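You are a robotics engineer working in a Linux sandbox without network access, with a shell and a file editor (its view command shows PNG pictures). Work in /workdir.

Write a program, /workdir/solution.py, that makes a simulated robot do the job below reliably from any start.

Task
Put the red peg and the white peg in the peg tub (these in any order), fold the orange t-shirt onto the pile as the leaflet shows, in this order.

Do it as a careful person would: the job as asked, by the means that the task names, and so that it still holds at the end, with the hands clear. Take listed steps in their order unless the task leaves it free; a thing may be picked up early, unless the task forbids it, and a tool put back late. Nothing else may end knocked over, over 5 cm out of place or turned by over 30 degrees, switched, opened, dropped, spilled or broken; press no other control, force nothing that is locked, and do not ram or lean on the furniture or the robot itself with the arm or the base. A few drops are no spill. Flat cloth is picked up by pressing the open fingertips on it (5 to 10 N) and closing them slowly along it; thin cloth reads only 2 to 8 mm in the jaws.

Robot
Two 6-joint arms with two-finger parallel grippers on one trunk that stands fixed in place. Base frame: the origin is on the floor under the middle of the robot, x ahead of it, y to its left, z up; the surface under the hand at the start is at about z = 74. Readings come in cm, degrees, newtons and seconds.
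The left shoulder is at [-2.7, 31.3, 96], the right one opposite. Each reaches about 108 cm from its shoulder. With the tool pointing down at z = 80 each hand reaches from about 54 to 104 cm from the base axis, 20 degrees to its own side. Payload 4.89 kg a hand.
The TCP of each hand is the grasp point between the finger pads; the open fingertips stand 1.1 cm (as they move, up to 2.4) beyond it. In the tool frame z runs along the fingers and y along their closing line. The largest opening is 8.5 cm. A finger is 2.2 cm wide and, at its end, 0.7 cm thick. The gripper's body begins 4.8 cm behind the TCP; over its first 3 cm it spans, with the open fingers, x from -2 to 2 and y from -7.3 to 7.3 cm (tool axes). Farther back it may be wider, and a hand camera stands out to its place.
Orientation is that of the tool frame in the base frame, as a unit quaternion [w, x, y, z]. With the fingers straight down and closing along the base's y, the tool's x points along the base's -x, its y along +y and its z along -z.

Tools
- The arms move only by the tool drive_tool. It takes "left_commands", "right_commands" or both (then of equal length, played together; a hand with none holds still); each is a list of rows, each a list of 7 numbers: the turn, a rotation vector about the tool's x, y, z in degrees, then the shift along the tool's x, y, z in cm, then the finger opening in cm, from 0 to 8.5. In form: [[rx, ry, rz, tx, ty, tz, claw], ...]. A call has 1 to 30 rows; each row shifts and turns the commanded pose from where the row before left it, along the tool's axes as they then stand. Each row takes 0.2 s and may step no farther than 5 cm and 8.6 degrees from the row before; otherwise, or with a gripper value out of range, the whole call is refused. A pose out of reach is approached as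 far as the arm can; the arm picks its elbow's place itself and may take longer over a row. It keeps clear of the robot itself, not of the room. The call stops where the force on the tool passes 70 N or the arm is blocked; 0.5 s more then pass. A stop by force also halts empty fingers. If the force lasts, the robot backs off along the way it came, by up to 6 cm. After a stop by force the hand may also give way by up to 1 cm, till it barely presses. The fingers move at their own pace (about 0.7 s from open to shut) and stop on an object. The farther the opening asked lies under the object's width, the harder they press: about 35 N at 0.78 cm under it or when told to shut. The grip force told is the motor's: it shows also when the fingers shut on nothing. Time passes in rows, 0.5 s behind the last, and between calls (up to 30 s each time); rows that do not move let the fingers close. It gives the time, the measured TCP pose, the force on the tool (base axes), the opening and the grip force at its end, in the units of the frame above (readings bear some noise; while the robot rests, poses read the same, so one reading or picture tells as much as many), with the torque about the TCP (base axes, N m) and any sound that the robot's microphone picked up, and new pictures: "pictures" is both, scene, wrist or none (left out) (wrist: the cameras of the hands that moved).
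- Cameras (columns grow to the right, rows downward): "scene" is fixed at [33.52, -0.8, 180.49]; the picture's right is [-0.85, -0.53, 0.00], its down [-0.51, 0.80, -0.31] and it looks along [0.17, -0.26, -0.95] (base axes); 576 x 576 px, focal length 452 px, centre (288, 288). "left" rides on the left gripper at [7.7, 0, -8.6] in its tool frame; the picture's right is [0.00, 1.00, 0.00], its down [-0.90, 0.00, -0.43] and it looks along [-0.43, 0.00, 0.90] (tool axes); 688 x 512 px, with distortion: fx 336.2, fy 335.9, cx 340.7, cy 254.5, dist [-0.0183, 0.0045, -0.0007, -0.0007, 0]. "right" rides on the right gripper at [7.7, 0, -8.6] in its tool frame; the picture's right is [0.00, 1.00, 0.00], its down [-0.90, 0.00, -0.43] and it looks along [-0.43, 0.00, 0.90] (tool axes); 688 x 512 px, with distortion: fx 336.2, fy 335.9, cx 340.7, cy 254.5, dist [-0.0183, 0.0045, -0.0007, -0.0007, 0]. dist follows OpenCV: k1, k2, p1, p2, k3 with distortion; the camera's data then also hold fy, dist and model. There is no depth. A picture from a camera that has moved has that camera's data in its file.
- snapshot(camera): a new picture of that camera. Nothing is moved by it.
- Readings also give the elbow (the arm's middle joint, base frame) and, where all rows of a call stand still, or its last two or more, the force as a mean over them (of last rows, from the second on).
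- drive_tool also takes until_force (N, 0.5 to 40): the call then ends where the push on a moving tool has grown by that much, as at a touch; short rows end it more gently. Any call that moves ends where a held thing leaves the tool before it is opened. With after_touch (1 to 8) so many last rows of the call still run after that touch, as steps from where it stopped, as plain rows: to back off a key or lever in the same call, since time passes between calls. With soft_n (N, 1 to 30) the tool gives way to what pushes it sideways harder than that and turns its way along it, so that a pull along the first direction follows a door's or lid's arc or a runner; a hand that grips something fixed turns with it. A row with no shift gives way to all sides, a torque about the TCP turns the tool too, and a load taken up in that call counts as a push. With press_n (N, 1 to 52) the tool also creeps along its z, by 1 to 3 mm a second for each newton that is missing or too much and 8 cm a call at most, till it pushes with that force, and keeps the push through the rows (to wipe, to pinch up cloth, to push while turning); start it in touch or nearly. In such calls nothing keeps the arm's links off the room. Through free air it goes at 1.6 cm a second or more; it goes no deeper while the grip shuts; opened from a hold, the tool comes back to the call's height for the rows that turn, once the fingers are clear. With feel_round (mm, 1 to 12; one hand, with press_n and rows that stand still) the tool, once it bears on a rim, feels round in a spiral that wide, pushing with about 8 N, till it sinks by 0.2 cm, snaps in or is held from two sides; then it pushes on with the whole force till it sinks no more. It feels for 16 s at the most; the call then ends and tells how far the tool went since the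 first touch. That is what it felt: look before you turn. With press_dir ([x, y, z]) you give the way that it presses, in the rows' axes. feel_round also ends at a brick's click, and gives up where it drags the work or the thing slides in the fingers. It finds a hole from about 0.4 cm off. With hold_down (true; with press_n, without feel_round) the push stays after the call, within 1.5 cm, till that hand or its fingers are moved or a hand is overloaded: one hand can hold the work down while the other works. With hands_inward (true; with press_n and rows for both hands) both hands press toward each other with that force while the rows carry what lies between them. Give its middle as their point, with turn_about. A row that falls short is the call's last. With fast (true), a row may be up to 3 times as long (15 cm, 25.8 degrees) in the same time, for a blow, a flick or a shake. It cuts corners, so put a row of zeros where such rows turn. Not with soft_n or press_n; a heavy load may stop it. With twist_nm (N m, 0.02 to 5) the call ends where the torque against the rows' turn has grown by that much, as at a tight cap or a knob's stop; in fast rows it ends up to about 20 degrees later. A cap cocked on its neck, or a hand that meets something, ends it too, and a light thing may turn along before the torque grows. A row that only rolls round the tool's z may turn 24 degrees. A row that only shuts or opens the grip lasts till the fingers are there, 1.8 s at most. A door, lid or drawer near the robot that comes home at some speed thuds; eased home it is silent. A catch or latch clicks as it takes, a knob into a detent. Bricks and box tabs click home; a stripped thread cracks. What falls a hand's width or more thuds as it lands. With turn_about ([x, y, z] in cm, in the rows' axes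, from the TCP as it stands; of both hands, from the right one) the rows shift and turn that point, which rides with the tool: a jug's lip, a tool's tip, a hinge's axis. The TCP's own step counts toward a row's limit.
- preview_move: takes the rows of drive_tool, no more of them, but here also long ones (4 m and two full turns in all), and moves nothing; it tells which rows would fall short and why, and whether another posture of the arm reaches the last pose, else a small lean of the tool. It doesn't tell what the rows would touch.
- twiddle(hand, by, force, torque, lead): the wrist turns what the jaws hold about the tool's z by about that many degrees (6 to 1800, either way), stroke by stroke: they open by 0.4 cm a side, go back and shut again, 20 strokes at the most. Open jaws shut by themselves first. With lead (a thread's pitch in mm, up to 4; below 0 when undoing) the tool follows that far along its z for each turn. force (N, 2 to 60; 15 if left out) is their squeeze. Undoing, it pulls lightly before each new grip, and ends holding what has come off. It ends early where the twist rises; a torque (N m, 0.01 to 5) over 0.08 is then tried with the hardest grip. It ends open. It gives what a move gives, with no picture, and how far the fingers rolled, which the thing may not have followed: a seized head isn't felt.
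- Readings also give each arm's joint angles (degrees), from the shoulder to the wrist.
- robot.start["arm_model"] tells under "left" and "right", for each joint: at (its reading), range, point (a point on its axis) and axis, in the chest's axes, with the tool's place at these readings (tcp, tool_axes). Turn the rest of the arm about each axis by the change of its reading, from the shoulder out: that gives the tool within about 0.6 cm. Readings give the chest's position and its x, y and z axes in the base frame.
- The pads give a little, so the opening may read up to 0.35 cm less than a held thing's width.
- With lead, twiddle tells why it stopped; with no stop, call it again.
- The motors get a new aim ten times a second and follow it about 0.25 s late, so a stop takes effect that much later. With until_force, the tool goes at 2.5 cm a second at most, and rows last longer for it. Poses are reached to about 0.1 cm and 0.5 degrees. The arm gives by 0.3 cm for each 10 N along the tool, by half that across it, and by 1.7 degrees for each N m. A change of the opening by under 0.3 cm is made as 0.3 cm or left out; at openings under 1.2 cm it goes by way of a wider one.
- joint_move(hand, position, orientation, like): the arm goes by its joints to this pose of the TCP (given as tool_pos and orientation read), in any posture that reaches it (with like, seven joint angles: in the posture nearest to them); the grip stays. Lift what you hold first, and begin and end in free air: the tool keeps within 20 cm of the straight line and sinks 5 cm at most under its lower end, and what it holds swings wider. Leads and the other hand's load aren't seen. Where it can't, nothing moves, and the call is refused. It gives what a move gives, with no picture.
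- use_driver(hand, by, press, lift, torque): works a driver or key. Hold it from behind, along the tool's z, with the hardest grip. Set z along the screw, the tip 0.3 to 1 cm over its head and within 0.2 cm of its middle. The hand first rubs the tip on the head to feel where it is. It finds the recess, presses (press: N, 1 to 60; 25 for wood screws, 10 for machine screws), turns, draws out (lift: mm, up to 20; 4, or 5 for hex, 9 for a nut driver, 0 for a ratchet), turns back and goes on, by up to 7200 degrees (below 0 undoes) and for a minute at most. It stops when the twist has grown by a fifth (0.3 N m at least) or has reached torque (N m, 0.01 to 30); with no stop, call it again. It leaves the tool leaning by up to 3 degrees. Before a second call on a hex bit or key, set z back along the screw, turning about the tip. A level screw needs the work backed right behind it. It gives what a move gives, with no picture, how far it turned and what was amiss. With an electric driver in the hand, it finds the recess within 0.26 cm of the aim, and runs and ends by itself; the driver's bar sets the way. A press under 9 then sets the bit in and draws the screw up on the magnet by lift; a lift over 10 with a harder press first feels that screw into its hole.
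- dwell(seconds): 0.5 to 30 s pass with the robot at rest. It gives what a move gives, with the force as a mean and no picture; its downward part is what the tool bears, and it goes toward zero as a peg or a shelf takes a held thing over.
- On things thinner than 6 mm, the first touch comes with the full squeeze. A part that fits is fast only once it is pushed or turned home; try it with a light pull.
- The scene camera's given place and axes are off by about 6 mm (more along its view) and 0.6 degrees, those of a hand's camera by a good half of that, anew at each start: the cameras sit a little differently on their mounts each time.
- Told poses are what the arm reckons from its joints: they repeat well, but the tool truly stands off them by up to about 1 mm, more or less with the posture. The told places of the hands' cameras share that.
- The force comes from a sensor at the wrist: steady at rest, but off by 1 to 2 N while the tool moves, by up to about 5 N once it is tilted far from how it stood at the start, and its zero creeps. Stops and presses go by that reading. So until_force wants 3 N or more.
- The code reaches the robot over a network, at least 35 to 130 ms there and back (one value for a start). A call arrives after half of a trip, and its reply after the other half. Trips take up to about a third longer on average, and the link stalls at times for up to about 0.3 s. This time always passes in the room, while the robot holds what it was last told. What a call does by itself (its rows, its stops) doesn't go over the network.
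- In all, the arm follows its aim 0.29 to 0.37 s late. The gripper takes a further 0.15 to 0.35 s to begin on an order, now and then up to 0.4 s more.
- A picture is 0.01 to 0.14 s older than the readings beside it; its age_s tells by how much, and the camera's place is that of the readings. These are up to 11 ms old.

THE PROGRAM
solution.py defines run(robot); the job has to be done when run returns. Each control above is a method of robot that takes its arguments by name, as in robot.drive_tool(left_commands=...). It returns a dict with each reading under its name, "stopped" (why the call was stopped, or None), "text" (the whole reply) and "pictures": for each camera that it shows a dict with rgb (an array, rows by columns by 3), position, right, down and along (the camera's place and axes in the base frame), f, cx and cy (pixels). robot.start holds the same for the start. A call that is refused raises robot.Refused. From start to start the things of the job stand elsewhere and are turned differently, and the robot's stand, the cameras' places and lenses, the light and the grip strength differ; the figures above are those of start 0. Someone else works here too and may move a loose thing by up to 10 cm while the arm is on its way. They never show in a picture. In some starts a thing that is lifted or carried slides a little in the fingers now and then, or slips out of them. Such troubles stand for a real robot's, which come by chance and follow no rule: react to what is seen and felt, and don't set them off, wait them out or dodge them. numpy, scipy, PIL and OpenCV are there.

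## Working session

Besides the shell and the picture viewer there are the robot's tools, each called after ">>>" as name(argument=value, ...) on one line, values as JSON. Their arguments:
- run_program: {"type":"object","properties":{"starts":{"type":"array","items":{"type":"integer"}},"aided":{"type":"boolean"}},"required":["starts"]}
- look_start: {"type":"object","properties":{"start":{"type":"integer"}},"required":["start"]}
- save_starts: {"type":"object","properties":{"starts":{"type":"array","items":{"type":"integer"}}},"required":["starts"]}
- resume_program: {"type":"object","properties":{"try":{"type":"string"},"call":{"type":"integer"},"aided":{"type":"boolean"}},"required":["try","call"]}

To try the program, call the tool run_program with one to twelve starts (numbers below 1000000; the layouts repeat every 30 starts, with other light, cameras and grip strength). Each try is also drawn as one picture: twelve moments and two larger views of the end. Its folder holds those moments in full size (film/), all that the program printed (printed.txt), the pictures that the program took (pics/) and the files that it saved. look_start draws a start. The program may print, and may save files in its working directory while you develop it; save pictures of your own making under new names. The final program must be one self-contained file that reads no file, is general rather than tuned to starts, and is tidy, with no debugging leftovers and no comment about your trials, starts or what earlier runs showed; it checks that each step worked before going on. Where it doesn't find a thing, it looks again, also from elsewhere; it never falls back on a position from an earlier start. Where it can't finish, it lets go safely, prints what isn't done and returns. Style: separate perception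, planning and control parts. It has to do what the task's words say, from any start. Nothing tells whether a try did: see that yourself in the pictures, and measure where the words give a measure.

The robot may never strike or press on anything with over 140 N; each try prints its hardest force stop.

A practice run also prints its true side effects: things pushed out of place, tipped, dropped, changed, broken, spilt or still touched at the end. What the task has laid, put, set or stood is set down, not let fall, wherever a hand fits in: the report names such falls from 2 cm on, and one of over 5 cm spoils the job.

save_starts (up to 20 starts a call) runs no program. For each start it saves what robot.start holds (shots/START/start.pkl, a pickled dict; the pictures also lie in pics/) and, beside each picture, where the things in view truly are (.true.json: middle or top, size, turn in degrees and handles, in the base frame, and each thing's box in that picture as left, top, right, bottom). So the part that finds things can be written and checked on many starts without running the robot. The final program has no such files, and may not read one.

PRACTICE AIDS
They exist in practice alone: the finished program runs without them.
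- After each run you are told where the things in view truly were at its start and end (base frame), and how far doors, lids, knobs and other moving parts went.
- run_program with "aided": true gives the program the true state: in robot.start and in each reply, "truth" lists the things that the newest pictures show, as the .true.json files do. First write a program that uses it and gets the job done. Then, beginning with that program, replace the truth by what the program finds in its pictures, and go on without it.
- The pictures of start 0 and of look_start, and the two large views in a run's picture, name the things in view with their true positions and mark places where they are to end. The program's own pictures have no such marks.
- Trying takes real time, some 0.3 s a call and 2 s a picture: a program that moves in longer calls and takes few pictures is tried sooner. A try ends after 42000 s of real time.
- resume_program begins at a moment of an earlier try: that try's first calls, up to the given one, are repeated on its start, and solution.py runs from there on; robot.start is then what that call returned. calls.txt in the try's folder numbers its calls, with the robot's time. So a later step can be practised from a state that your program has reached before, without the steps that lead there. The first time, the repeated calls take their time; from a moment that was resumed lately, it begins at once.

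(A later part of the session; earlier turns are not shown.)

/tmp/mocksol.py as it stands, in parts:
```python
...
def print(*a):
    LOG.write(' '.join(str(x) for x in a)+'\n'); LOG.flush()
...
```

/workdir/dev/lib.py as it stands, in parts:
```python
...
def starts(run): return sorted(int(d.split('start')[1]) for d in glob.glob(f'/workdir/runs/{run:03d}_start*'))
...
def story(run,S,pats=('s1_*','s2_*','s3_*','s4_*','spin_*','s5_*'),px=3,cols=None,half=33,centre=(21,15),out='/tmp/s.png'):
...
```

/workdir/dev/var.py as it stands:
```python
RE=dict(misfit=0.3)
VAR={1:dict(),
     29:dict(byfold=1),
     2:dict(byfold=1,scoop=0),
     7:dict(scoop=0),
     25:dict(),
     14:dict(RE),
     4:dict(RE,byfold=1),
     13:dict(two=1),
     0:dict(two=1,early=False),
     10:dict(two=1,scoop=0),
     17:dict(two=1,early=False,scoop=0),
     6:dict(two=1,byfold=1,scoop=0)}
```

```bash
cd /workdir; cat dev/instr.py; cat dev/lib.py; cat dev/mk.sh; ls dev; ls runs/014_start184 | head -120
```

```text
# ---- dev only
import time, pickle, traceback
LOG=open('log.txt','w'); T0=time.time()
def print(*a):
    LOG.write(' '.join(str(x) for x in a)+'\n'); LOG.flush()
def r1(x): return np.round(np.array(x,float),1).tolist()
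_drive=Hands.drive
def drive(s,rows,**how):
    st=_drive(s,rows,**how); S=s.spots(rows)
    print(f"  t={s.reading['time']:.1f} real={time.time()-T0:.0f} n={len(next(iter(rows.values())))} {how or ''} {'STOP '+str(st) if st else ''}",*[f"{h[0]}:{r1(S[h])} w={s.width(h)} F={s.reading[h+'_wrist_force']}" for h in rows])
    if 'short' in s.reading.get('text',''): print('   TEXT',s.reading['text'][:400])
    return st
Hands.drive=drive
NPIC=[0]; TRUTH={}; TAG=['survey']; V={}
SHORT={'stowing the pegs':'peg','spreading the sleeves':'s1','laying the shirt flat':'s2','folding a side in':'s3','folding the hem up':'s4','turning the shirt over':'s5','tucking a side in':'s3t','squaring the shirt':'s6'}
def picture(s,camera,name=''):
    r=s.robot.snapshot(camera=camera); p=dict(r['pictures'][camera])
    p.update({axis:s.frame.direction(p[axis]) for axis in ('right','down','along')},position=s.frame.place(p['position']),on_hand=camera in HANDS)
    tr={}
    for o in r.get('truth') or []:
        d={k:(s.frame.place(v) if k in('centre','neck','top') else [s.frame.place(c) for c in v] if k.endswith('corners') else v-s.frame.angle if k=='yaw' else v) for k,v in o.items()}
        n=o['name']
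        if 'centre' not in o: n+=' top'
        elif n.startswith('folded'): n='pile' if o['centre'][2]>76 else 'pile0'
        tr[n]=d
    TRUTH.update(tr); NPIC[0]+=1; name=SHORT.get(TAG[0],TAG[0])+name; print('   picture',NPIC[0],name,camera)
    if 'orange t-shirt' in tr and name[0]=='s' and name!='survey': print('   truth',name,{k:(r1(v) if k!='lies_open' else v) for k,v in tr['orange t-shirt'].items() if k not in('name','box')})
    if not MOCK: pickle.dump(dict(p,truth=tr,frame=(s.frame.origin,s.frame.angle),time=r.get('time'),spots=s.spots()),open(f'p{NPIC[0]:03d}_{name}_{camera}.pkl','wb'))
    return p
Hands.picture=picture; MOCK=[]
def hook(cls,name):
    def deco(f):
        old=getattr(cls,name); setattr(cls,name,lambda s,*a,**k:f(old,s,*a,**k))
    return deco
@hook(Hands,'can_follow')
def _(old,s,legs):
    pm=s.robot.preview_move; said=[]
    class R:
        Refused=s.robot.Refused
        def preview_move(_,**k):
            try: r=pm(**k)
            except R.Refused as e: print('   PREVIEW refused',e); raise
            if 'every row is in reach' not in r['text']: print('   PREVIEW',r['text'][:700])
            return r
    robot,s.robot=s.robot,R()
    try: return old(s,legs)
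    finally: s.robot=robot
@hook(Router,'best_plan')
def _(old,s,start,moves):
    t=time.time(); p=old(s,start,moves)
    print('   plan',SHORT.get(TAG[0],TAG[0]),s.gap,*(('cost',round(p.cost,1),'pen',round(p.move.penalty,1),{h[0]:r1([*k.point,k.closing]) for h,k in p.move.holds.items()},'to',r1([*p.move.result.frame.origin,p.move.result.frame.angle])) if p else ('NONE',)),f'{time.time()-t:.1f}s'); LAST[0]=p or LAST[0]; return p
LAST=[None]
@hook(Job,'approach')
def _(old,s,moves):
    p=old(s,moves); LAST[0]=p
    if MOCK: MOCK[0].planned(p,s)
    return p
@hook(Hands,'pinch')
def _(old,s,hands):
    if V.get('pics',1) and not MOCK:
        for h in hands: s.picture(h,'x0')
    ok=old(s,hands)
    if V.get('pics',1) and not MOCK:
        for h in hands: s.picture(h,'x1')
    return ok
@hook(Hands,'let_go')
def _(old,s,hands,opening,rise):
    if V.get('pics',1) and not MOCK and TAG[0][:4]!='stow':
        for h in hands: s.picture(h,'x2')
    old(s,hands,opening,rise)
    if MOCK: MOCK[0].done(LAST[0],s)
@hook(Hands,'follow')
def _(old,s,tracks,*a,**k):
    if not MOCK and LAST[0] and TAG[0][:4] in ('turn','squa') and tracks is LAST[0].legs.get('lay') and V.get('film',1):
        n=len(next(iter(tracks.values()))); cuts=[0,n-3,n]
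        for i,j in zip(cuts,cuts[1:]):
            for c in ('scene',*list(tracks)[:1]): s.picture(c,'hang')
            r=old(s,{h:t[i:j] for h,t in tracks.items()},*a,**k)
        return r
    r=old(s,tracks,*a,**k)
    if not MOCK and LAST[0] and tracks is LAST[0].legs.get('swing'): s.picture('scene','swing')
    return r
_cs=collar_shift
def collar_shift(pics,collar):
    r=None if MOCK else _cs(pics,collar); print('AIM',r1(collar.origin),r1(collar.angle),'shift',r is not None and r1(r)); return r
@hook(Job,'measure')
def _(old,s,*a,**k):
    o=old(s,*a,**k); r,l=extents(o.points,0,np.arange(2,o.length-1,4.))
    print('MEAS',SHORT.get(TAG[0],TAG[0]),r1(o.frame.origin),round(o.frame.angle,1),'len',r1(o.length),'\n     left',r1(l),'\n     right',r1(r)); return o
@hook(Job,'see_packet')
def _(old,s):
    k,o=old(s); P=s.boxes['pile']; st=np.arange(2,o.length-1,4.); W=s.place.frame
    print('MEAS',SHORT.get(TAG[0],TAG[0]),'up',k.face_up,'floor',k.floor,'at',r1(o.middle.origin),r1(o.frame.angle),'off goal',r1(W.local(o.middle.origin)),r1(wrap(o.frame.angle-W.angle)),'len',r1(o.length),'ends',r1(k.ends),*(['misfit',r1(misfit(o,P)),faults(o,P)] if k.floor else []),'\n     left',r1(o.edge(1,st)),'\n     right',r1(-o.edge(-1,st))); return k,o
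@hook(Job,'see_pile')
def _(old,s):
    p=old(s); print('PILE',r1(p.frame.origin),r1(p.frame.angle),r1(2*p.half),'true',*([r1(TRUTH['pile']['centre']),r1(wrap(TRUTH['pile']['yaw']+90,180))] if 'pile' in TRUTH else [])); return p
@hook(Job,'see_pegs')
def _(old,s,cs):
    r=old(s,cs)
    for c,(p,f) in r.items(): T=TRUTH.get(c+' peg'); print('PEG',c,r1(p.origin),r1(p.angle),f,'true',*([r1(T['centre']),r1(T['yaw'])] if T else []))
    return r
@hook(Job,'survey')
def _(old,s):
    old(s); k=min(LAY,key=lambda k:np.linalg.norm(s.hands.frame.outer(s.place.frame.origin)-LAY[k][3])+np.linalg.norm(s.hands.frame.outer(s.pile_place)-LAY[k][4]))
    V.update(VAR.get(k,{})); print('LAYOUT',k,V,'frame',r1(s.hands.frame.angle),'arms',[r1(a.base[:2]) for a in s.arms.values()])
_run=run
def run(robot):
    try: _run(robot)
    except Exception: print(traceback.format_exc())
    print('END')
@hook(Router,'plan')
def _(old,s,start,move,*a):
    p=old(s,start,move,*a)
    if V.get('verbose'): print('      try',SHORT.get(TAG[0],TAG[0]),round(move.penalty,1),{h[0]:r1([*k.point,k.closing]) for h,k in move.holds.items()},p and round(p.cost,1))
    return p
@hook(Router,'plan')
def _(old,s,start,move,*a):
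    p=old(s,start,move,*a)
    if V.get('why')==SHORT.get(TAG[0]) and p is None:
        legs=s.refined(move)
        for hand,hold in move.holds.items():
            keys=[hold.key(hold.hover,.5),hold.key(0,30)]+[k for l in legs.values() for k in l[hand]]
            for q in (90,-90):
                b=s.arms[hand].bearing(hold.point); y=b+wrap(hold.closing+q-b)
                print('        why',round(move.penalty,1),hand,round(y),[len(s.options(hand,k,y+k.turn).spots) for k in keys])
    return p
import sys,pickle,glob,os,numpy as np,cv2
sys.path.insert(0,'/workdir/dev')
src=''.join(open(f).read() for f in sorted(glob.glob('/workdir/src/[1-3]*.py')))
V={}
exec(compile(src,'src','exec'))
def load(f): return pickle.load(open(f,'rb'))
def pk(run,start,pat): return sorted(glob.glob(f'/workdir/runs/{run:03d}_start{start}/p???_{pat}.pkl'))
def top(f,centre=None,half=30,h=.4,px=8,truth=True):
    "ortho picture, a up, b left"
    p=load(f); T=p.get('truth',{}).get('orange t-shirt')
    if centre is None: centre=(23,25)
    global PIXEL; old=PIXEL; PIXEL=1/px
    v=TopView(dict(p,on_hand=False),centre,half,h); PIXEL=old
    im=np.uint8(np.clip(v.rgb*v.seen[...,None],0,1)*255).copy()
    P=lambda q:(int((centre[1]+half-q[1])*px),int((centre[0]+half-q[0])*px))
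    for k in range(-100,150,10):
        x,y=P((k,k)); cv2.line(im,(x,0),(x,5),(255,255,255)); cv2.line(im,(0,y),(5,y),(255,255,255))
        cv2.putText(im,str(k),(6,y+4),0,.3,(255,255,255)); cv2.putText(im,str(k),(x-6,14),0,.3,(255,255,255))
    if T and truth:
        for c,col in zip(T['own_corners']+[T['neck']],[(255,0,255),(0,0,255),(0,160,0),(0,255,255),(255,255,255)]): cv2.circle(im,P(c),2,col,-1)
    return im
def label(im,t):
    im=im.copy(); cv2.putText(im,t,(3,im.shape[0]-5),0,.45,(0,0,0),3); cv2.putText(im,t,(3,im.shape[0]-5),0,.45,(255,255,0),1); return im
def sheet(ims,cols,out='/tmp/s.png',size=None):
    if size: ims=[cv2.resize(i,size,interpolation=cv2.INTER_AREA) for i in ims]
    H,W=max(i.shape[0] for i in ims),max(i.shape[1] for i in ims); rows=-(-len(ims)//cols); S=np.zeros((rows*H,cols*W,3),np.uint8)
    for k,i in enumerate(ims): S[k//cols*H:k//cols*H+i.shape[0],k%cols*W:k%cols*W+i.shape[1]]=i
    cv2.imwrite(out,S[...,::-1])
def name(f): return f.split('_start')[1].split('/')[0]+' '+os.path.basename(f)[1:-4]
def starts(run): return sorted(int(d.split('start')[1]) for d in glob.glob(f'/workdir/runs/{run:03d}_start*'))
def stage(run,pat,cols=4,S=None,**k): sheet([label(top(f,**k),name(f)) for s in S or starts(run) for f in pk(run,s,pat)],cols)
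def raw(files,cols=4,size=(430,320),crop=None):
    ims=[]
    for f in files:
        im=load(f)['rgb']
        if crop: im=im[crop[1]:crop[3],crop[0]:crop[2]]
        ims.append(label(cv2.resize(im,size,interpolation=cv2.INTER_AREA),name(f)))
    sheet(ims,cols)
def story(run,S,pats=('s1_*','s2_*','s3_*','s4_*','spin_*','s5_*'),px=3,cols=None,half=33,centre=(21,15),out='/tmp/s.png'):
    "one row per start: every overview picture in which the shirt has changed"
    rows=[]
    for s in S:
        fs=sorted(f for p in pats for f in pk(run,s,p)); row=[]; last=None
        for f in fs:
            p=load(f); T=p['truth'].get('orange t-shirt')
            if T is None: continue
            key=np.round(np.array(T['own_corners']),0)
            if last is not None and np.abs(key-last).max()<1.5: row.pop()
            last=key; row.append(label(top(f,centre=centre,half=half,px=px,h=.5 if T['centre'][2]<3 else 5),name(f).replace('_left','').replace('_right','')))
        rows.append(row)
    n=cols or max(map(len,rows)); ims=[]
    for r in rows: ims+=r+[np.zeros_like(rows[0][0])]*(-len(r)%n)
    sheet(ims,n,out)
cd /workdir
python3 -c "
import pickle
L=pickle.load(open('dev/layouts.pkl','rb'))
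print('LAY=',{k:(float(v['th']),round(float(v['a0']),1),round(float(v['b0']),1),v['T']['orange t-shirt']['centre'][:2],v['T']['pile']['centre'][:2],v['T']['pile']['yaw']) for k,v in L.items()})" > /tmp/lay.py
cat src/[1-5]*.py dev/instr.py /tmp/lay.py dev/var.py "$@" > ${OUT:-solution.py}
arm.py
base.py
carry.py
chain.py
chain2.py
col.py
e1.py
e2.py
e3.py
e4.py
e5.py
e6.py
ed.py
instr.py
layouts.pkl
layouts.py
lib.py
mk.sh
mock0.py
mock1.py
mock2.py
mockall.sh
ortho.py
py
sheet.py
t_layout.py
var.py
calls.txt
film
film.png
log.txt
p001_survey_scene.pkl
p002_survey_right.pkl
p003_survey_right.pkl
p004_peg_right.pkl
p005_peg_right.pkl
p006_peg_right.pkl
p007_peg_right.pkl
p008_peg_right.pkl
p009_peg_right.pkl
p010_peg_right.pkl
p011_peg_left.pkl
p012_peg_left.pkl
p013_peg_right.pkl
p014_peg_right.pkl
p015_s1_left.pkl
p016_s1_right.pkl
p017_s1x0_left.pkl
p018_s1x0_right.pkl
p019_s1x1_left.pkl
p020_s1x1_right.pkl
p021_s1x2_left.pkl
p022_s1x2_right.pkl
p023_s1_left.pkl
p024_s2_left.pkl
p025_s2x0_left.pkl
p026_s2x0_right.pkl
p027_s2x1_left.pkl
p028_s2x1_right.pkl
p029_s2swing_scene.pkl
p030_s2x2_left.pkl
p031_s2x2_right.pkl
p032_s2_left.pkl
p033_s3_left.pkl
p034_s3x0_left.pkl
p035_s3x0_right.pkl
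p036_s3x1_left.pkl
p037_s3x1_right.pkl
p038_s3x2_left.pkl
p039_s3x2_right.pkl
p040_s3_left.pkl
p041_s3t_left.pkl
p042_s3_left.pkl
p043_s3x0_left.pkl
p044_s3x0_right.pkl
p045_s3x1_left.pkl
p046_s3x1_right.pkl
p047_s3x2_left.pkl
p048_s3x2_right.pkl
p049_s3_left.pkl
p050_s3t_left.pkl
p051_s4_left.pkl
p052_s4x0_left.pkl
p053_s4x0_right.pkl
p054_s4x1_left.pkl
p055_s4x1_right.pkl
p056_s4_left.pkl
p057_s4_right.pkl
p058_s4x2_left.pkl
p059_s4x2_right.pkl
p060_s4_left.pkl
p061_s4_right.pkl
p062_s5_left.pkl
p063_s5x0_left.pkl
p064_s5x0_right.pkl
p065_s5x1_left.pkl
p066_s5x1_right.pkl
p067_s5hang_scene.pkl
p068_s5hang_left.pkl
p069_s5hang_scene.pkl
p070_s5hang_left.pkl
p071_s5x2_left.pkl
p072_s5x2_right.pkl
p073_s5_right.pkl
p074_s6_right.pkl
p075_s6x0_left.pkl
p076_s6x0_right.pkl
p077_s6x1_left.pkl
p078_s6x1_right.pkl
p079_s6hang_scene.pkl
p080_s6hang_left.pkl
p081_s6hang_scene.pkl
p082_s6hang_left.pkl
p083_s6x2_left.pkl
p084_s6x2_right.pkl
p085_s6_right.pkl
pics
printed.txt
solution.py
```

```bash
cd /workdir; cat > /tmp/a.py <<'E'
from lib import *
S=starts(14); print(S)
story(14,S[:6],pats=('s2_*','s3_*','s4_*','s5_*'),px=4,half=30,centre=(21,20),out='/tmp/s0.png')
story(14,S[6:],pats=('s2_*','s3_*','s4_*','s5_*'),px=4,half=30,centre=(21,20),out='/tmp/s1.png')
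E
dev/py /tmp/a.py
```

```text
[180, 181, 182, 184, 186, 187, 190, 193, 194, 197, 205, 209]
```

View /tmp/s0.png

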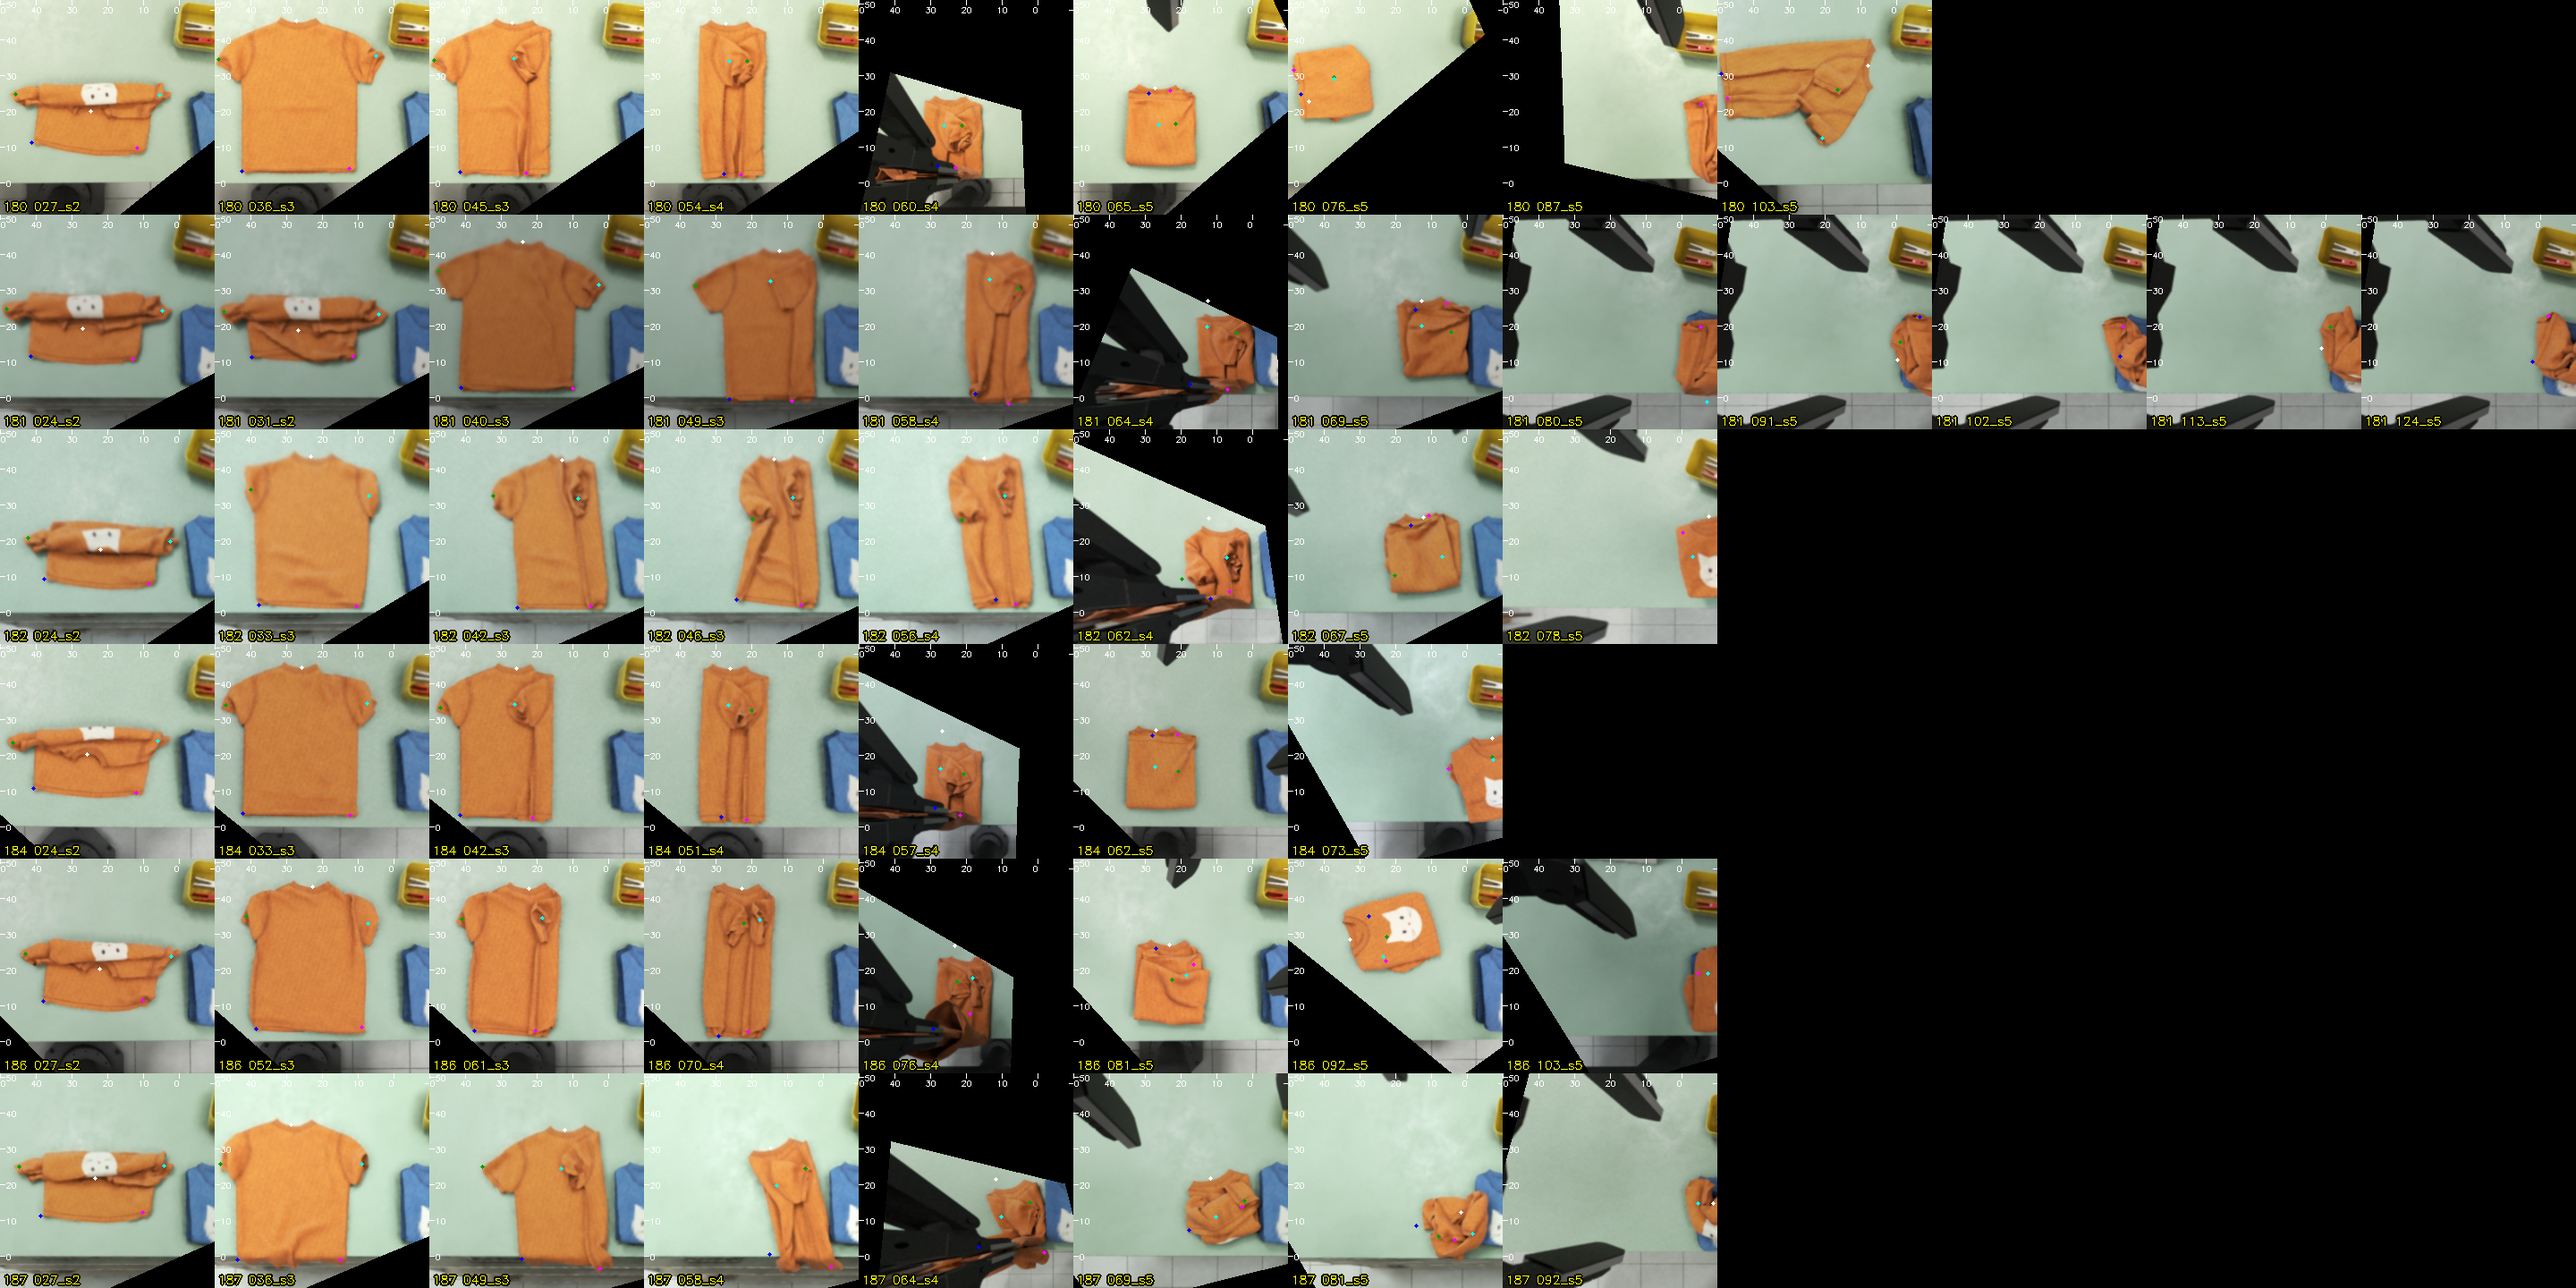

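View /tmp/s1.png

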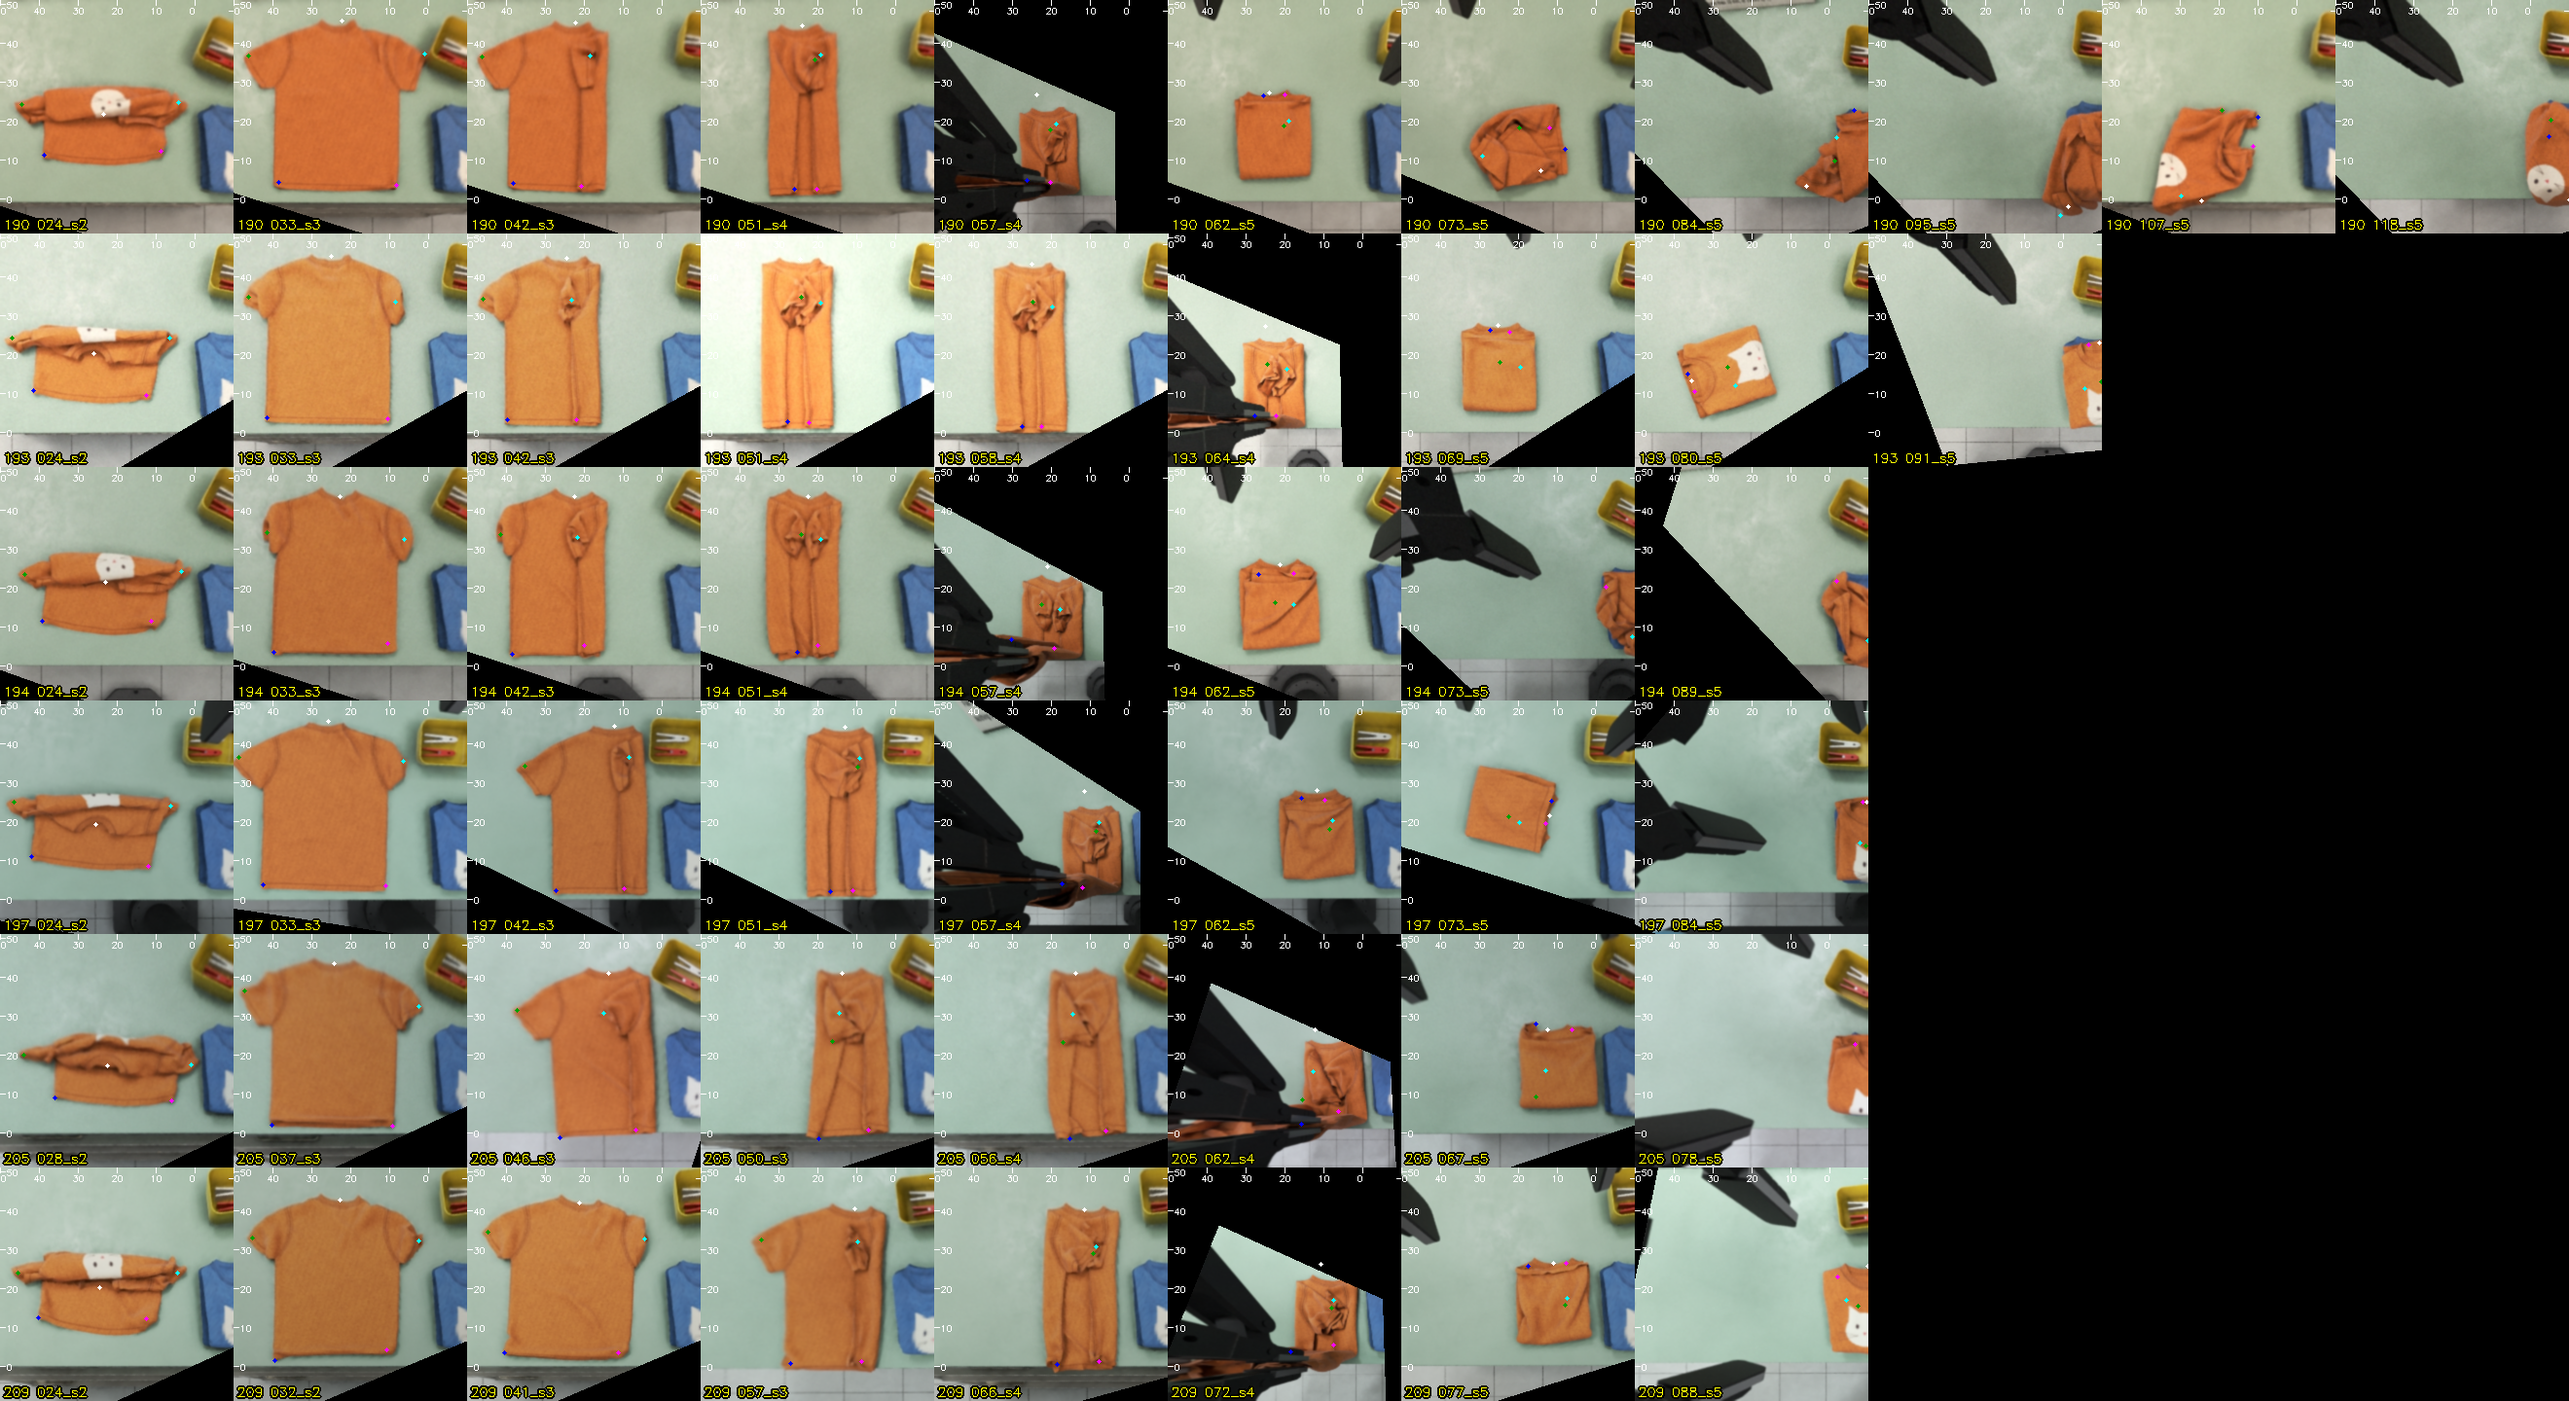

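```bash
cd /workdir; awk '/picture 27 s2/,/picture 49 s3/' runs/014_start187/log.txt | cut -c1-260 | grep -v "picture.*x[012]" | grep -v "truth s.x" | head -60
```

```text
   picture 27 s2 left
   truth s2 {'centre': [22.6, 22.7, 1.2], 'corners': [[28.2, 4.1, 0.7], [24.8, 46.3, 0.7], [11.0, 38.5, 0.2], [10.9, 9.7, 0.9]], 'top_z': 78.2, 'own_corners': [[12.1, 10.0, 0.2], [11.0, 38.5, 0.2], [24.8, 44.7, 0.8], [25.2, 4.2, 2.0]], 'lies_open': 0.44, 'neck
   plan s2 2.5 cost 79.3 pen 5 {'l': [12.1, 36.0, 179.8], 'r': [12.0, 10.4, 179.8]} to [22.3, 24.1, 0.0] 3.0s
  t=135.4 real=1632 n=24   l:[12.0, 36.1, 6.7, 89.8, 0.2, 4.0] w=2.23 F=[-0.1, -0.8, 0.0] r:[12.3, 10.2, 6.3, 89.9, 0.2, -0.4] w=2.21 F=[-0.2, -0.1, 0.4]
  t=136.5 real=1648 n=2   l:[12.0, 36.0, 0.7, 89.7, -0.2, 3.9] w=2.23 F=[-0.3, -0.1, 0.5] r:[12.0, 10.4, 0.7, 89.9, 0.1, -0.0] w=2.21 F=[-0.1, -0.2, 0.4]
  t=145.1 real=1922 n=11 {'press_n': 7}  l:[12.1, 36.1, 0.1, 89.7, 0.1, 4.1] w=0.24 F=[-1.9, 0.1, 8.5] r:[12.1, 10.4, 0.4, 89.5, 0.2, 0.2] w=0.24 F=[0.6, 0.1, 6.8]
  t=148.6 real=2019 n=13   l:[12.1, 38.0, 43.5, 90.2, 17.1, 23.2] w=0.24 F=[-2.3, -1.9, -0.3] r:[12.1, 10.1, 43.5, 90.3, 11.8, 14.6] w=0.24 F=[0.9, 0.4, -0.1]
  t=151.3 real=2077 n=10   l:[-3.0, 38.2, 46.0, 90.1, 42.1, 35.4] w=0.24 F=[-3.1, -1.6, -1.6] r:[-3.0, 10.2, 46.0, 89.8, 9.2, 27.5] w=0.24 F=[1.9, 0.3, -0.1]
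  t=154.1 real=2148 n=6 {'fast': True}  l:[20.0, 38.1, 10.1, 89.9, 47.1, 28.1] w=0.24 F=[-2.8, -1.5, -0.8] r:[20.1, 10.1, 10.1, 89.7, 16.7, 24.3] w=0.24 F=[2.2, 0.0, 0.3]
   picture 32 s2swing scene
   truth s2swing {'centre': [31.9, 25.0, 2.0], 'corners': [[45.4, 41.5, 1.4], [19.0, 40.0, 10.7], [19.9, 8.5, 10.6], [43.6, 7.5, 1.0]], 'top_z': 85.9, 'own_corners': [[20.2, 9.8, 10.2], [18.6, 39.2, 10.8], [38.1, 44.3, 0.1], [38.9, 7.7, 1.0]], 'lies_open': 0.6
  t=156.9 real=2215 n=6   l:[3.4, 38.0, 1.1, 89.7, 17.7, 13.6] w=0.24 F=[-1.7, -1.7, -0.5] r:[3.3, 10.0, 1.2, 90.1, 9.8, 4.9] w=0.24 F=[1.4, 0.1, 1.0]
  t=158.5 real=2282 n=2   l:[3.4, 38.0, 1.0, 89.7, 17.7, 13.6] w=3.64 F=[-1.0, -1.0, 0.4] r:[3.3, 10.0, 1.2, 90.1, 9.8, 4.9] w=3.64 F=[0.3, -0.4, 0.8]
  t=159.6 real=2318 n=2   l:[3.4, 38.1, 8.0, 89.7, 17.7, 13.6] w=3.64 F=[-1.2, -0.2, -0.6] r:[3.3, 10.0, 8.2, 90.1, 9.8, 4.8] w=3.64 F=[0.2, -0.4, 0.3]
  t=165.8 real=2434 n=26   l:[1.1, 15.2, 59.0, 23.0, 14.6, 5.9] w=8.52 F=[0.1, -0.9, 0.1] r:[49.8, -65.9, 38.3, 5.1, 0.0, -0.1] w=3.64 F=[0.0, -0.2, 0.0]
   picture 35 s2 left
   truth s2 {'centre': [17.8, 28.7, 0.3], 'corners': [[32.8, 45.3, 1.3], [-2.1, 43.1, -4.3], [-1.3, 13.9, -2.8], [30.9, 9.9, 0.9]], 'top_z': 77.4, 'own_corners': [[-1.1, 14.8, -4.6], [-1.1, 43.6, -4.6], [25.7, 48.4, 0.1], [25.5, 8.9, 0.8]], 'lies_open': 0.85, 
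   plan s2 2.5 NONE 2.1s
  t=169.3 real=2450 n=4   l:[1.1, 15.1, 58.9, 22.7, 15.0, 6.3] w=8.52 F=[-0.8, -0.9, 0.2] r:[49.7, -65.9, 38.0, 5.0, 0.0, -0.4] w=3.64 F=[-0.3, -0.1, 0.2]
   picture 36 s3 left
   truth s3 {'centre': [17.8, 28.7, 0.3], 'corners': [[32.8, 45.3, 1.3], [-2.1, 43.1, -4.3], [-1.3, 13.9, -2.8], [30.9, 9.9, 0.9]], 'top_z': 77.4, 'own_corners': [[-1.1, 14.8, -4.6], [-1.1, 43.6, -4.6], [25.7, 48.4, 0.1], [25.5, 8.9, 0.8]], 'lies_open': 0.85, 
MEAS s3 [-2.4, 28.3] 0.8 len 40.6 
     left [15.1, 15.5, 15.6, 15.6, 15.5, 15.5, 17.8, 19.3, 18.3, 12.0] 
     right [-15.1, -14.9, -15.4, -15.4, -15.9, -18.2, -20.6, -21.3, -18.7, -11.0]
   plan s3 2.5 cost 4.0 pen 0 {'r': [26.0, 8.3, 270.8], 'l': [0.3, 14.1, 270.8]} to [18.1, 9.9, 0.8] 5.1s
  t=179.2 real=2487 n=21   l:[0.1, 14.1, 6.7, 0.8, -0.2, 4.8] w=3.44 F=[-0.2, -0.8, 0.0] r:[26.2, 8.5, 7.1, 0.8, 0.1, 5.4] w=3.36 F=[0.2, -0.4, 0.0]
  t=180.5 real=2511 n=3   r:[26.1, 8.3, 0.7, 0.8, -0.1, 5.0] w=3.36 F=[0.0, 0.1, 0.7] l:[0.3, 14.0, 0.8, 0.8, -0.2, 5.3] w=3.44 F=[-0.7, -0.3, 0.2]
  t=192.0 real=2975 n=11 {'press_n': 7}  r:[26.1, 8.5, 0.3, 0.8, -0.1, 5.2] w=0.4 F=[1.8, 0.1, 7.6] l:[0.4, 14.2, 0.1, 0.7, -0.1, 5.4] w=0.24 F=[0.6, -0.1, 6.5]
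  t=195.8 real=3141 n=15   r:[26.0, 10.4, 1.5, 0.7, -0.2, -0.2] w=0.4 F=[-0.4, -0.5, 0.1] l:[0.0, 4.4, 1.3, 0.7, -3.0, -10.9] w=0.24 F=[0.5, 0.0, 0.8]
  t=197.3 real=3187 n=2   r:[26.0, 10.4, 1.5, 0.7, -0.2, -0.2] w=2.52 F=[0.1, -0.4, 0.4] l:[0.0, 4.4, 1.3, 0.7, -3.0, -10.9] w=2.52 F=[0.3, 0.0, 0.6]
  t=198.6 real=3227 n=3   r:[25.9, 13.5, 2.0, 0.7, -0.2, -0.3] w=2.52 F=[-0.2, -0.5, 0.2] l:[0.1, 7.4, 1.6, 0.6, -2.6, -10.7] w=2.52 F=[0.5, -0.8, -0.1]
  t=200.2 real=3277 n=2   r:[25.9, 13.5, 2.0, 0.7, 0.3, -0.1] w=3.6 F=[-0.1, -0.9, 0.2] l:[0.1, 7.4, 1.6, 0.6, -2.6, -10.7] w=3.64 F=[0.1, -0.9, -0.1]
  t=201.3 real=3295 n=2   r:[26.0, 13.5, 9.0, 0.7, -0.1, -0.0] w=3.6 F=[-0.2, -0.7, -0.3] l:[0.1, 7.4, 8.6, 0.7, -2.6, -10.7] w=3.64 F=[0.1, -0.6, 0.1]
  t=207.8 real=3315 n=23   l:[-3.2, 4.4, 56.6, 14.7, 15.3, 4.3] w=8.52 F=[-0.9, -0.2, -0.1] r:[49.8, -65.8, 38.1, 4.9, -0.0, 0.1] w=3.6 F=[-0.1, -0.4, 0.0]
   picture 43 s3 left
   truth s3 {'centre': [16.1, 13.2, 0.2], 'corners': [[34.3, 1.4, 0.6], [24.8, 35.3, 1.0], [-0.8, 25.3, -2.0], [-2.2, -0.9, -0.6]], 'top_z': 77.3, 'own_corners': [[-3.5, 2.6, -1.0], [-0.9, 24.3, -7.6], [24.8, 35.3, 1.0], [25.0, 12.1, 1.9]], 'lies_open': 0.68, 
MEAS s3 [-2.7, 9.2] 4.6 len 38.9 
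     left [13.8, 15.5, 15.4, 15.5, 15.5, 19.6, 22.5, 23.0, 17.1] 
     right [-9.8, -9.0, -9.3, -9.6, -9.7, -9.9, -10.4, -10.5, -10.8]
  t=209.1 real=3323 n=2   l:[-3.0, 4.3, 56.6, 14.8, 15.5, 3.9] w=8.52 F=[-0.5, -1.0, -0.7] r:[49.7, -66.0, 37.9, 5.4, 0.1, 0.0] w=3.6 F=[0.1, -0.6, 0.1]
   picture 44 s3t left
   truth s3t {'centre': [16.1, 13.2, 0.2], 'corners': [[34.3, 1.4, 0.6], [24.8, 35.3, 1.0], [-0.8, 25.3, -2.0], [-2.2, -0.9, -0.6]], 'top_z': 77.3, 'own_corners': [[-3.5, 2.6, -1.0], [-0.9, 24.3, -7.6], [24.8, 35.3, 1.0], [25.0, 12.1, 1.9]], 'lies_open': 0.68,
MEAS s3t [-2.7, 9.2] 4.6 len 38.9 
     left [13.8, 15.5, 15.4, 15.5, 15.6, 19.4, 22.5, 23.0, 16.9] 
     right [-9.8, -9.0, -9.3, -9.6, -9.7, -9.9, -10.4, -10.5, -10.8]
   plan s3t 2.5 cost 1.4 pen 0.0 {'l': [28.5, 3.0, -85.4]} to [16.7, 10.7, 4.6] 0.2s
  t=214.0 real=3337 n=15   l:[28.6, 2.9, 7.3, 4.8, 12.1, 1.2] w=2.59 F=[-0.2, -0.2, -0.1] r:[49.7, -65.9, 38.0, 4.9, 0.1, 0.0] w=3.6 F=[0.3, -0.1, -0.3]
  t=215.1 real=3348 n=2   l:[28.5, 3.0, 1.3, 4.3, 11.7, 0.6] w=2.59 F=[-0.8, -0.4, -0.1]
   truth s3tx0 {'centre': [16.1, 13.2, 0.2], 'corners': [[34.2, 1.3, 0.6], [24.8, 35.3, 1.0], [-0.8, 25.3, -2.0], [-2.2, -0.9, -0.6]], 'top_z': 77.3, 'own_corners': [[-3.5, 2.6, -1.0], [-0.9, 24.3, -7.6], [24.8, 35.3, 1.0], [25.0, 12.1, 1.9]], 'lies_open': 0.6
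  t=219.2 real=3496 n=11 {'press_n': 7}  l:[28.9, 3.0, 0.3, 4.3, 12.0, 1.1] w=0.4 F=[1.5, 0.4, 7.9]
   truth s3tx1 {'centre': [16.3, 12.8, 0.2], 'corners': [[33.3, 1.3, 0.1], [24.8, 35.0, 1.1], [-1.0, 25.1, -2.9], [-2.3, -0.9, -0.6]], 'top_z': 77.5, 'own_corners': [[-3.5, 2.6, -0.9], [-1.1, 24.3, -7.3], [24.8, 35.0, 1.1], [25.1, 11.0, 2.0]], 'lies_open': 0.6
  t=220.4 real=3545 n=2   l:[28.2, 5.2, 1.0, 4.8, 11.0, 1.4] w=0.4 F=[-0.7, -0.8, 0.1]
  t=221.9 real=3594 n=2   l:[28.2, 5.2, 1.0, 4.8, 11.0, 1.4] w=2.48 F=[-0.4, -0.8, 0.0]
  t=223.0 real=3627 n=2   l:[28.1, 7.4, 1.4, 4.6, 10.3, 2.2] w=2.48 F=[-1.0, -0.3, -0.1]
   truth s3tx2 {'centre': [16.1, 13.4, 0.3], 'corners': [[36.9, 7.0, 0.2], [24.0, 35.8, 0.8], [-0.7, 25.2, -2.0], [-2.3, -0.9, -0.8]], 'top_z': 77.1, 'own_corners': [[-3.5, 2.3, -1.2], [-0.8, 24.2, -7.6], [24.8, 35.1, 1.0], [24.3, 13.4, 1.8]], 'lies_open': 0.6
  t=224.5 real=3676 n=2   l:[28.1, 7.2, 1.4, 4.6, 10.3, 2.2] w=3.55 F=[-0.8, -0.7, 0.0]
  t=225.6 real=3706 n=2   l:[28.1, 7.3, 8.3, 4.6, 10.4, 2.3] w=3.55 F=[-0.7, -0.3, -0.7]
  t=229.4 real=3723 n=15   l:[-4.5, 4.9, 56.5, 15.5, 15.5, 4.2] w=8.52 F=[-0.5, -1.1, -0.2] r:[49.7, -65.9, 37.9, 4.9, 0.1, 0.0] w=3.6 F=[-0.1, -0.1, 0.2]
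   picture 48 s3t left
   truth s3t {'centre': [16.1, 13.2, 0.2], 'corners': [[34.8, 3.5, 0.3], [24.8, 35.1, 1.0], [-0.7, 25.2, -2.0], [-2.3, -1.0, -0.9]], 'top_z': 77.1, 'own_corners': [[-3.5, 2.3, -1.2], [-0.8, 24.2, -7.6], [24.8, 35.1, 1.0], [24.3, 13.2, 1.7]], 'lies_open': 0.67,
```

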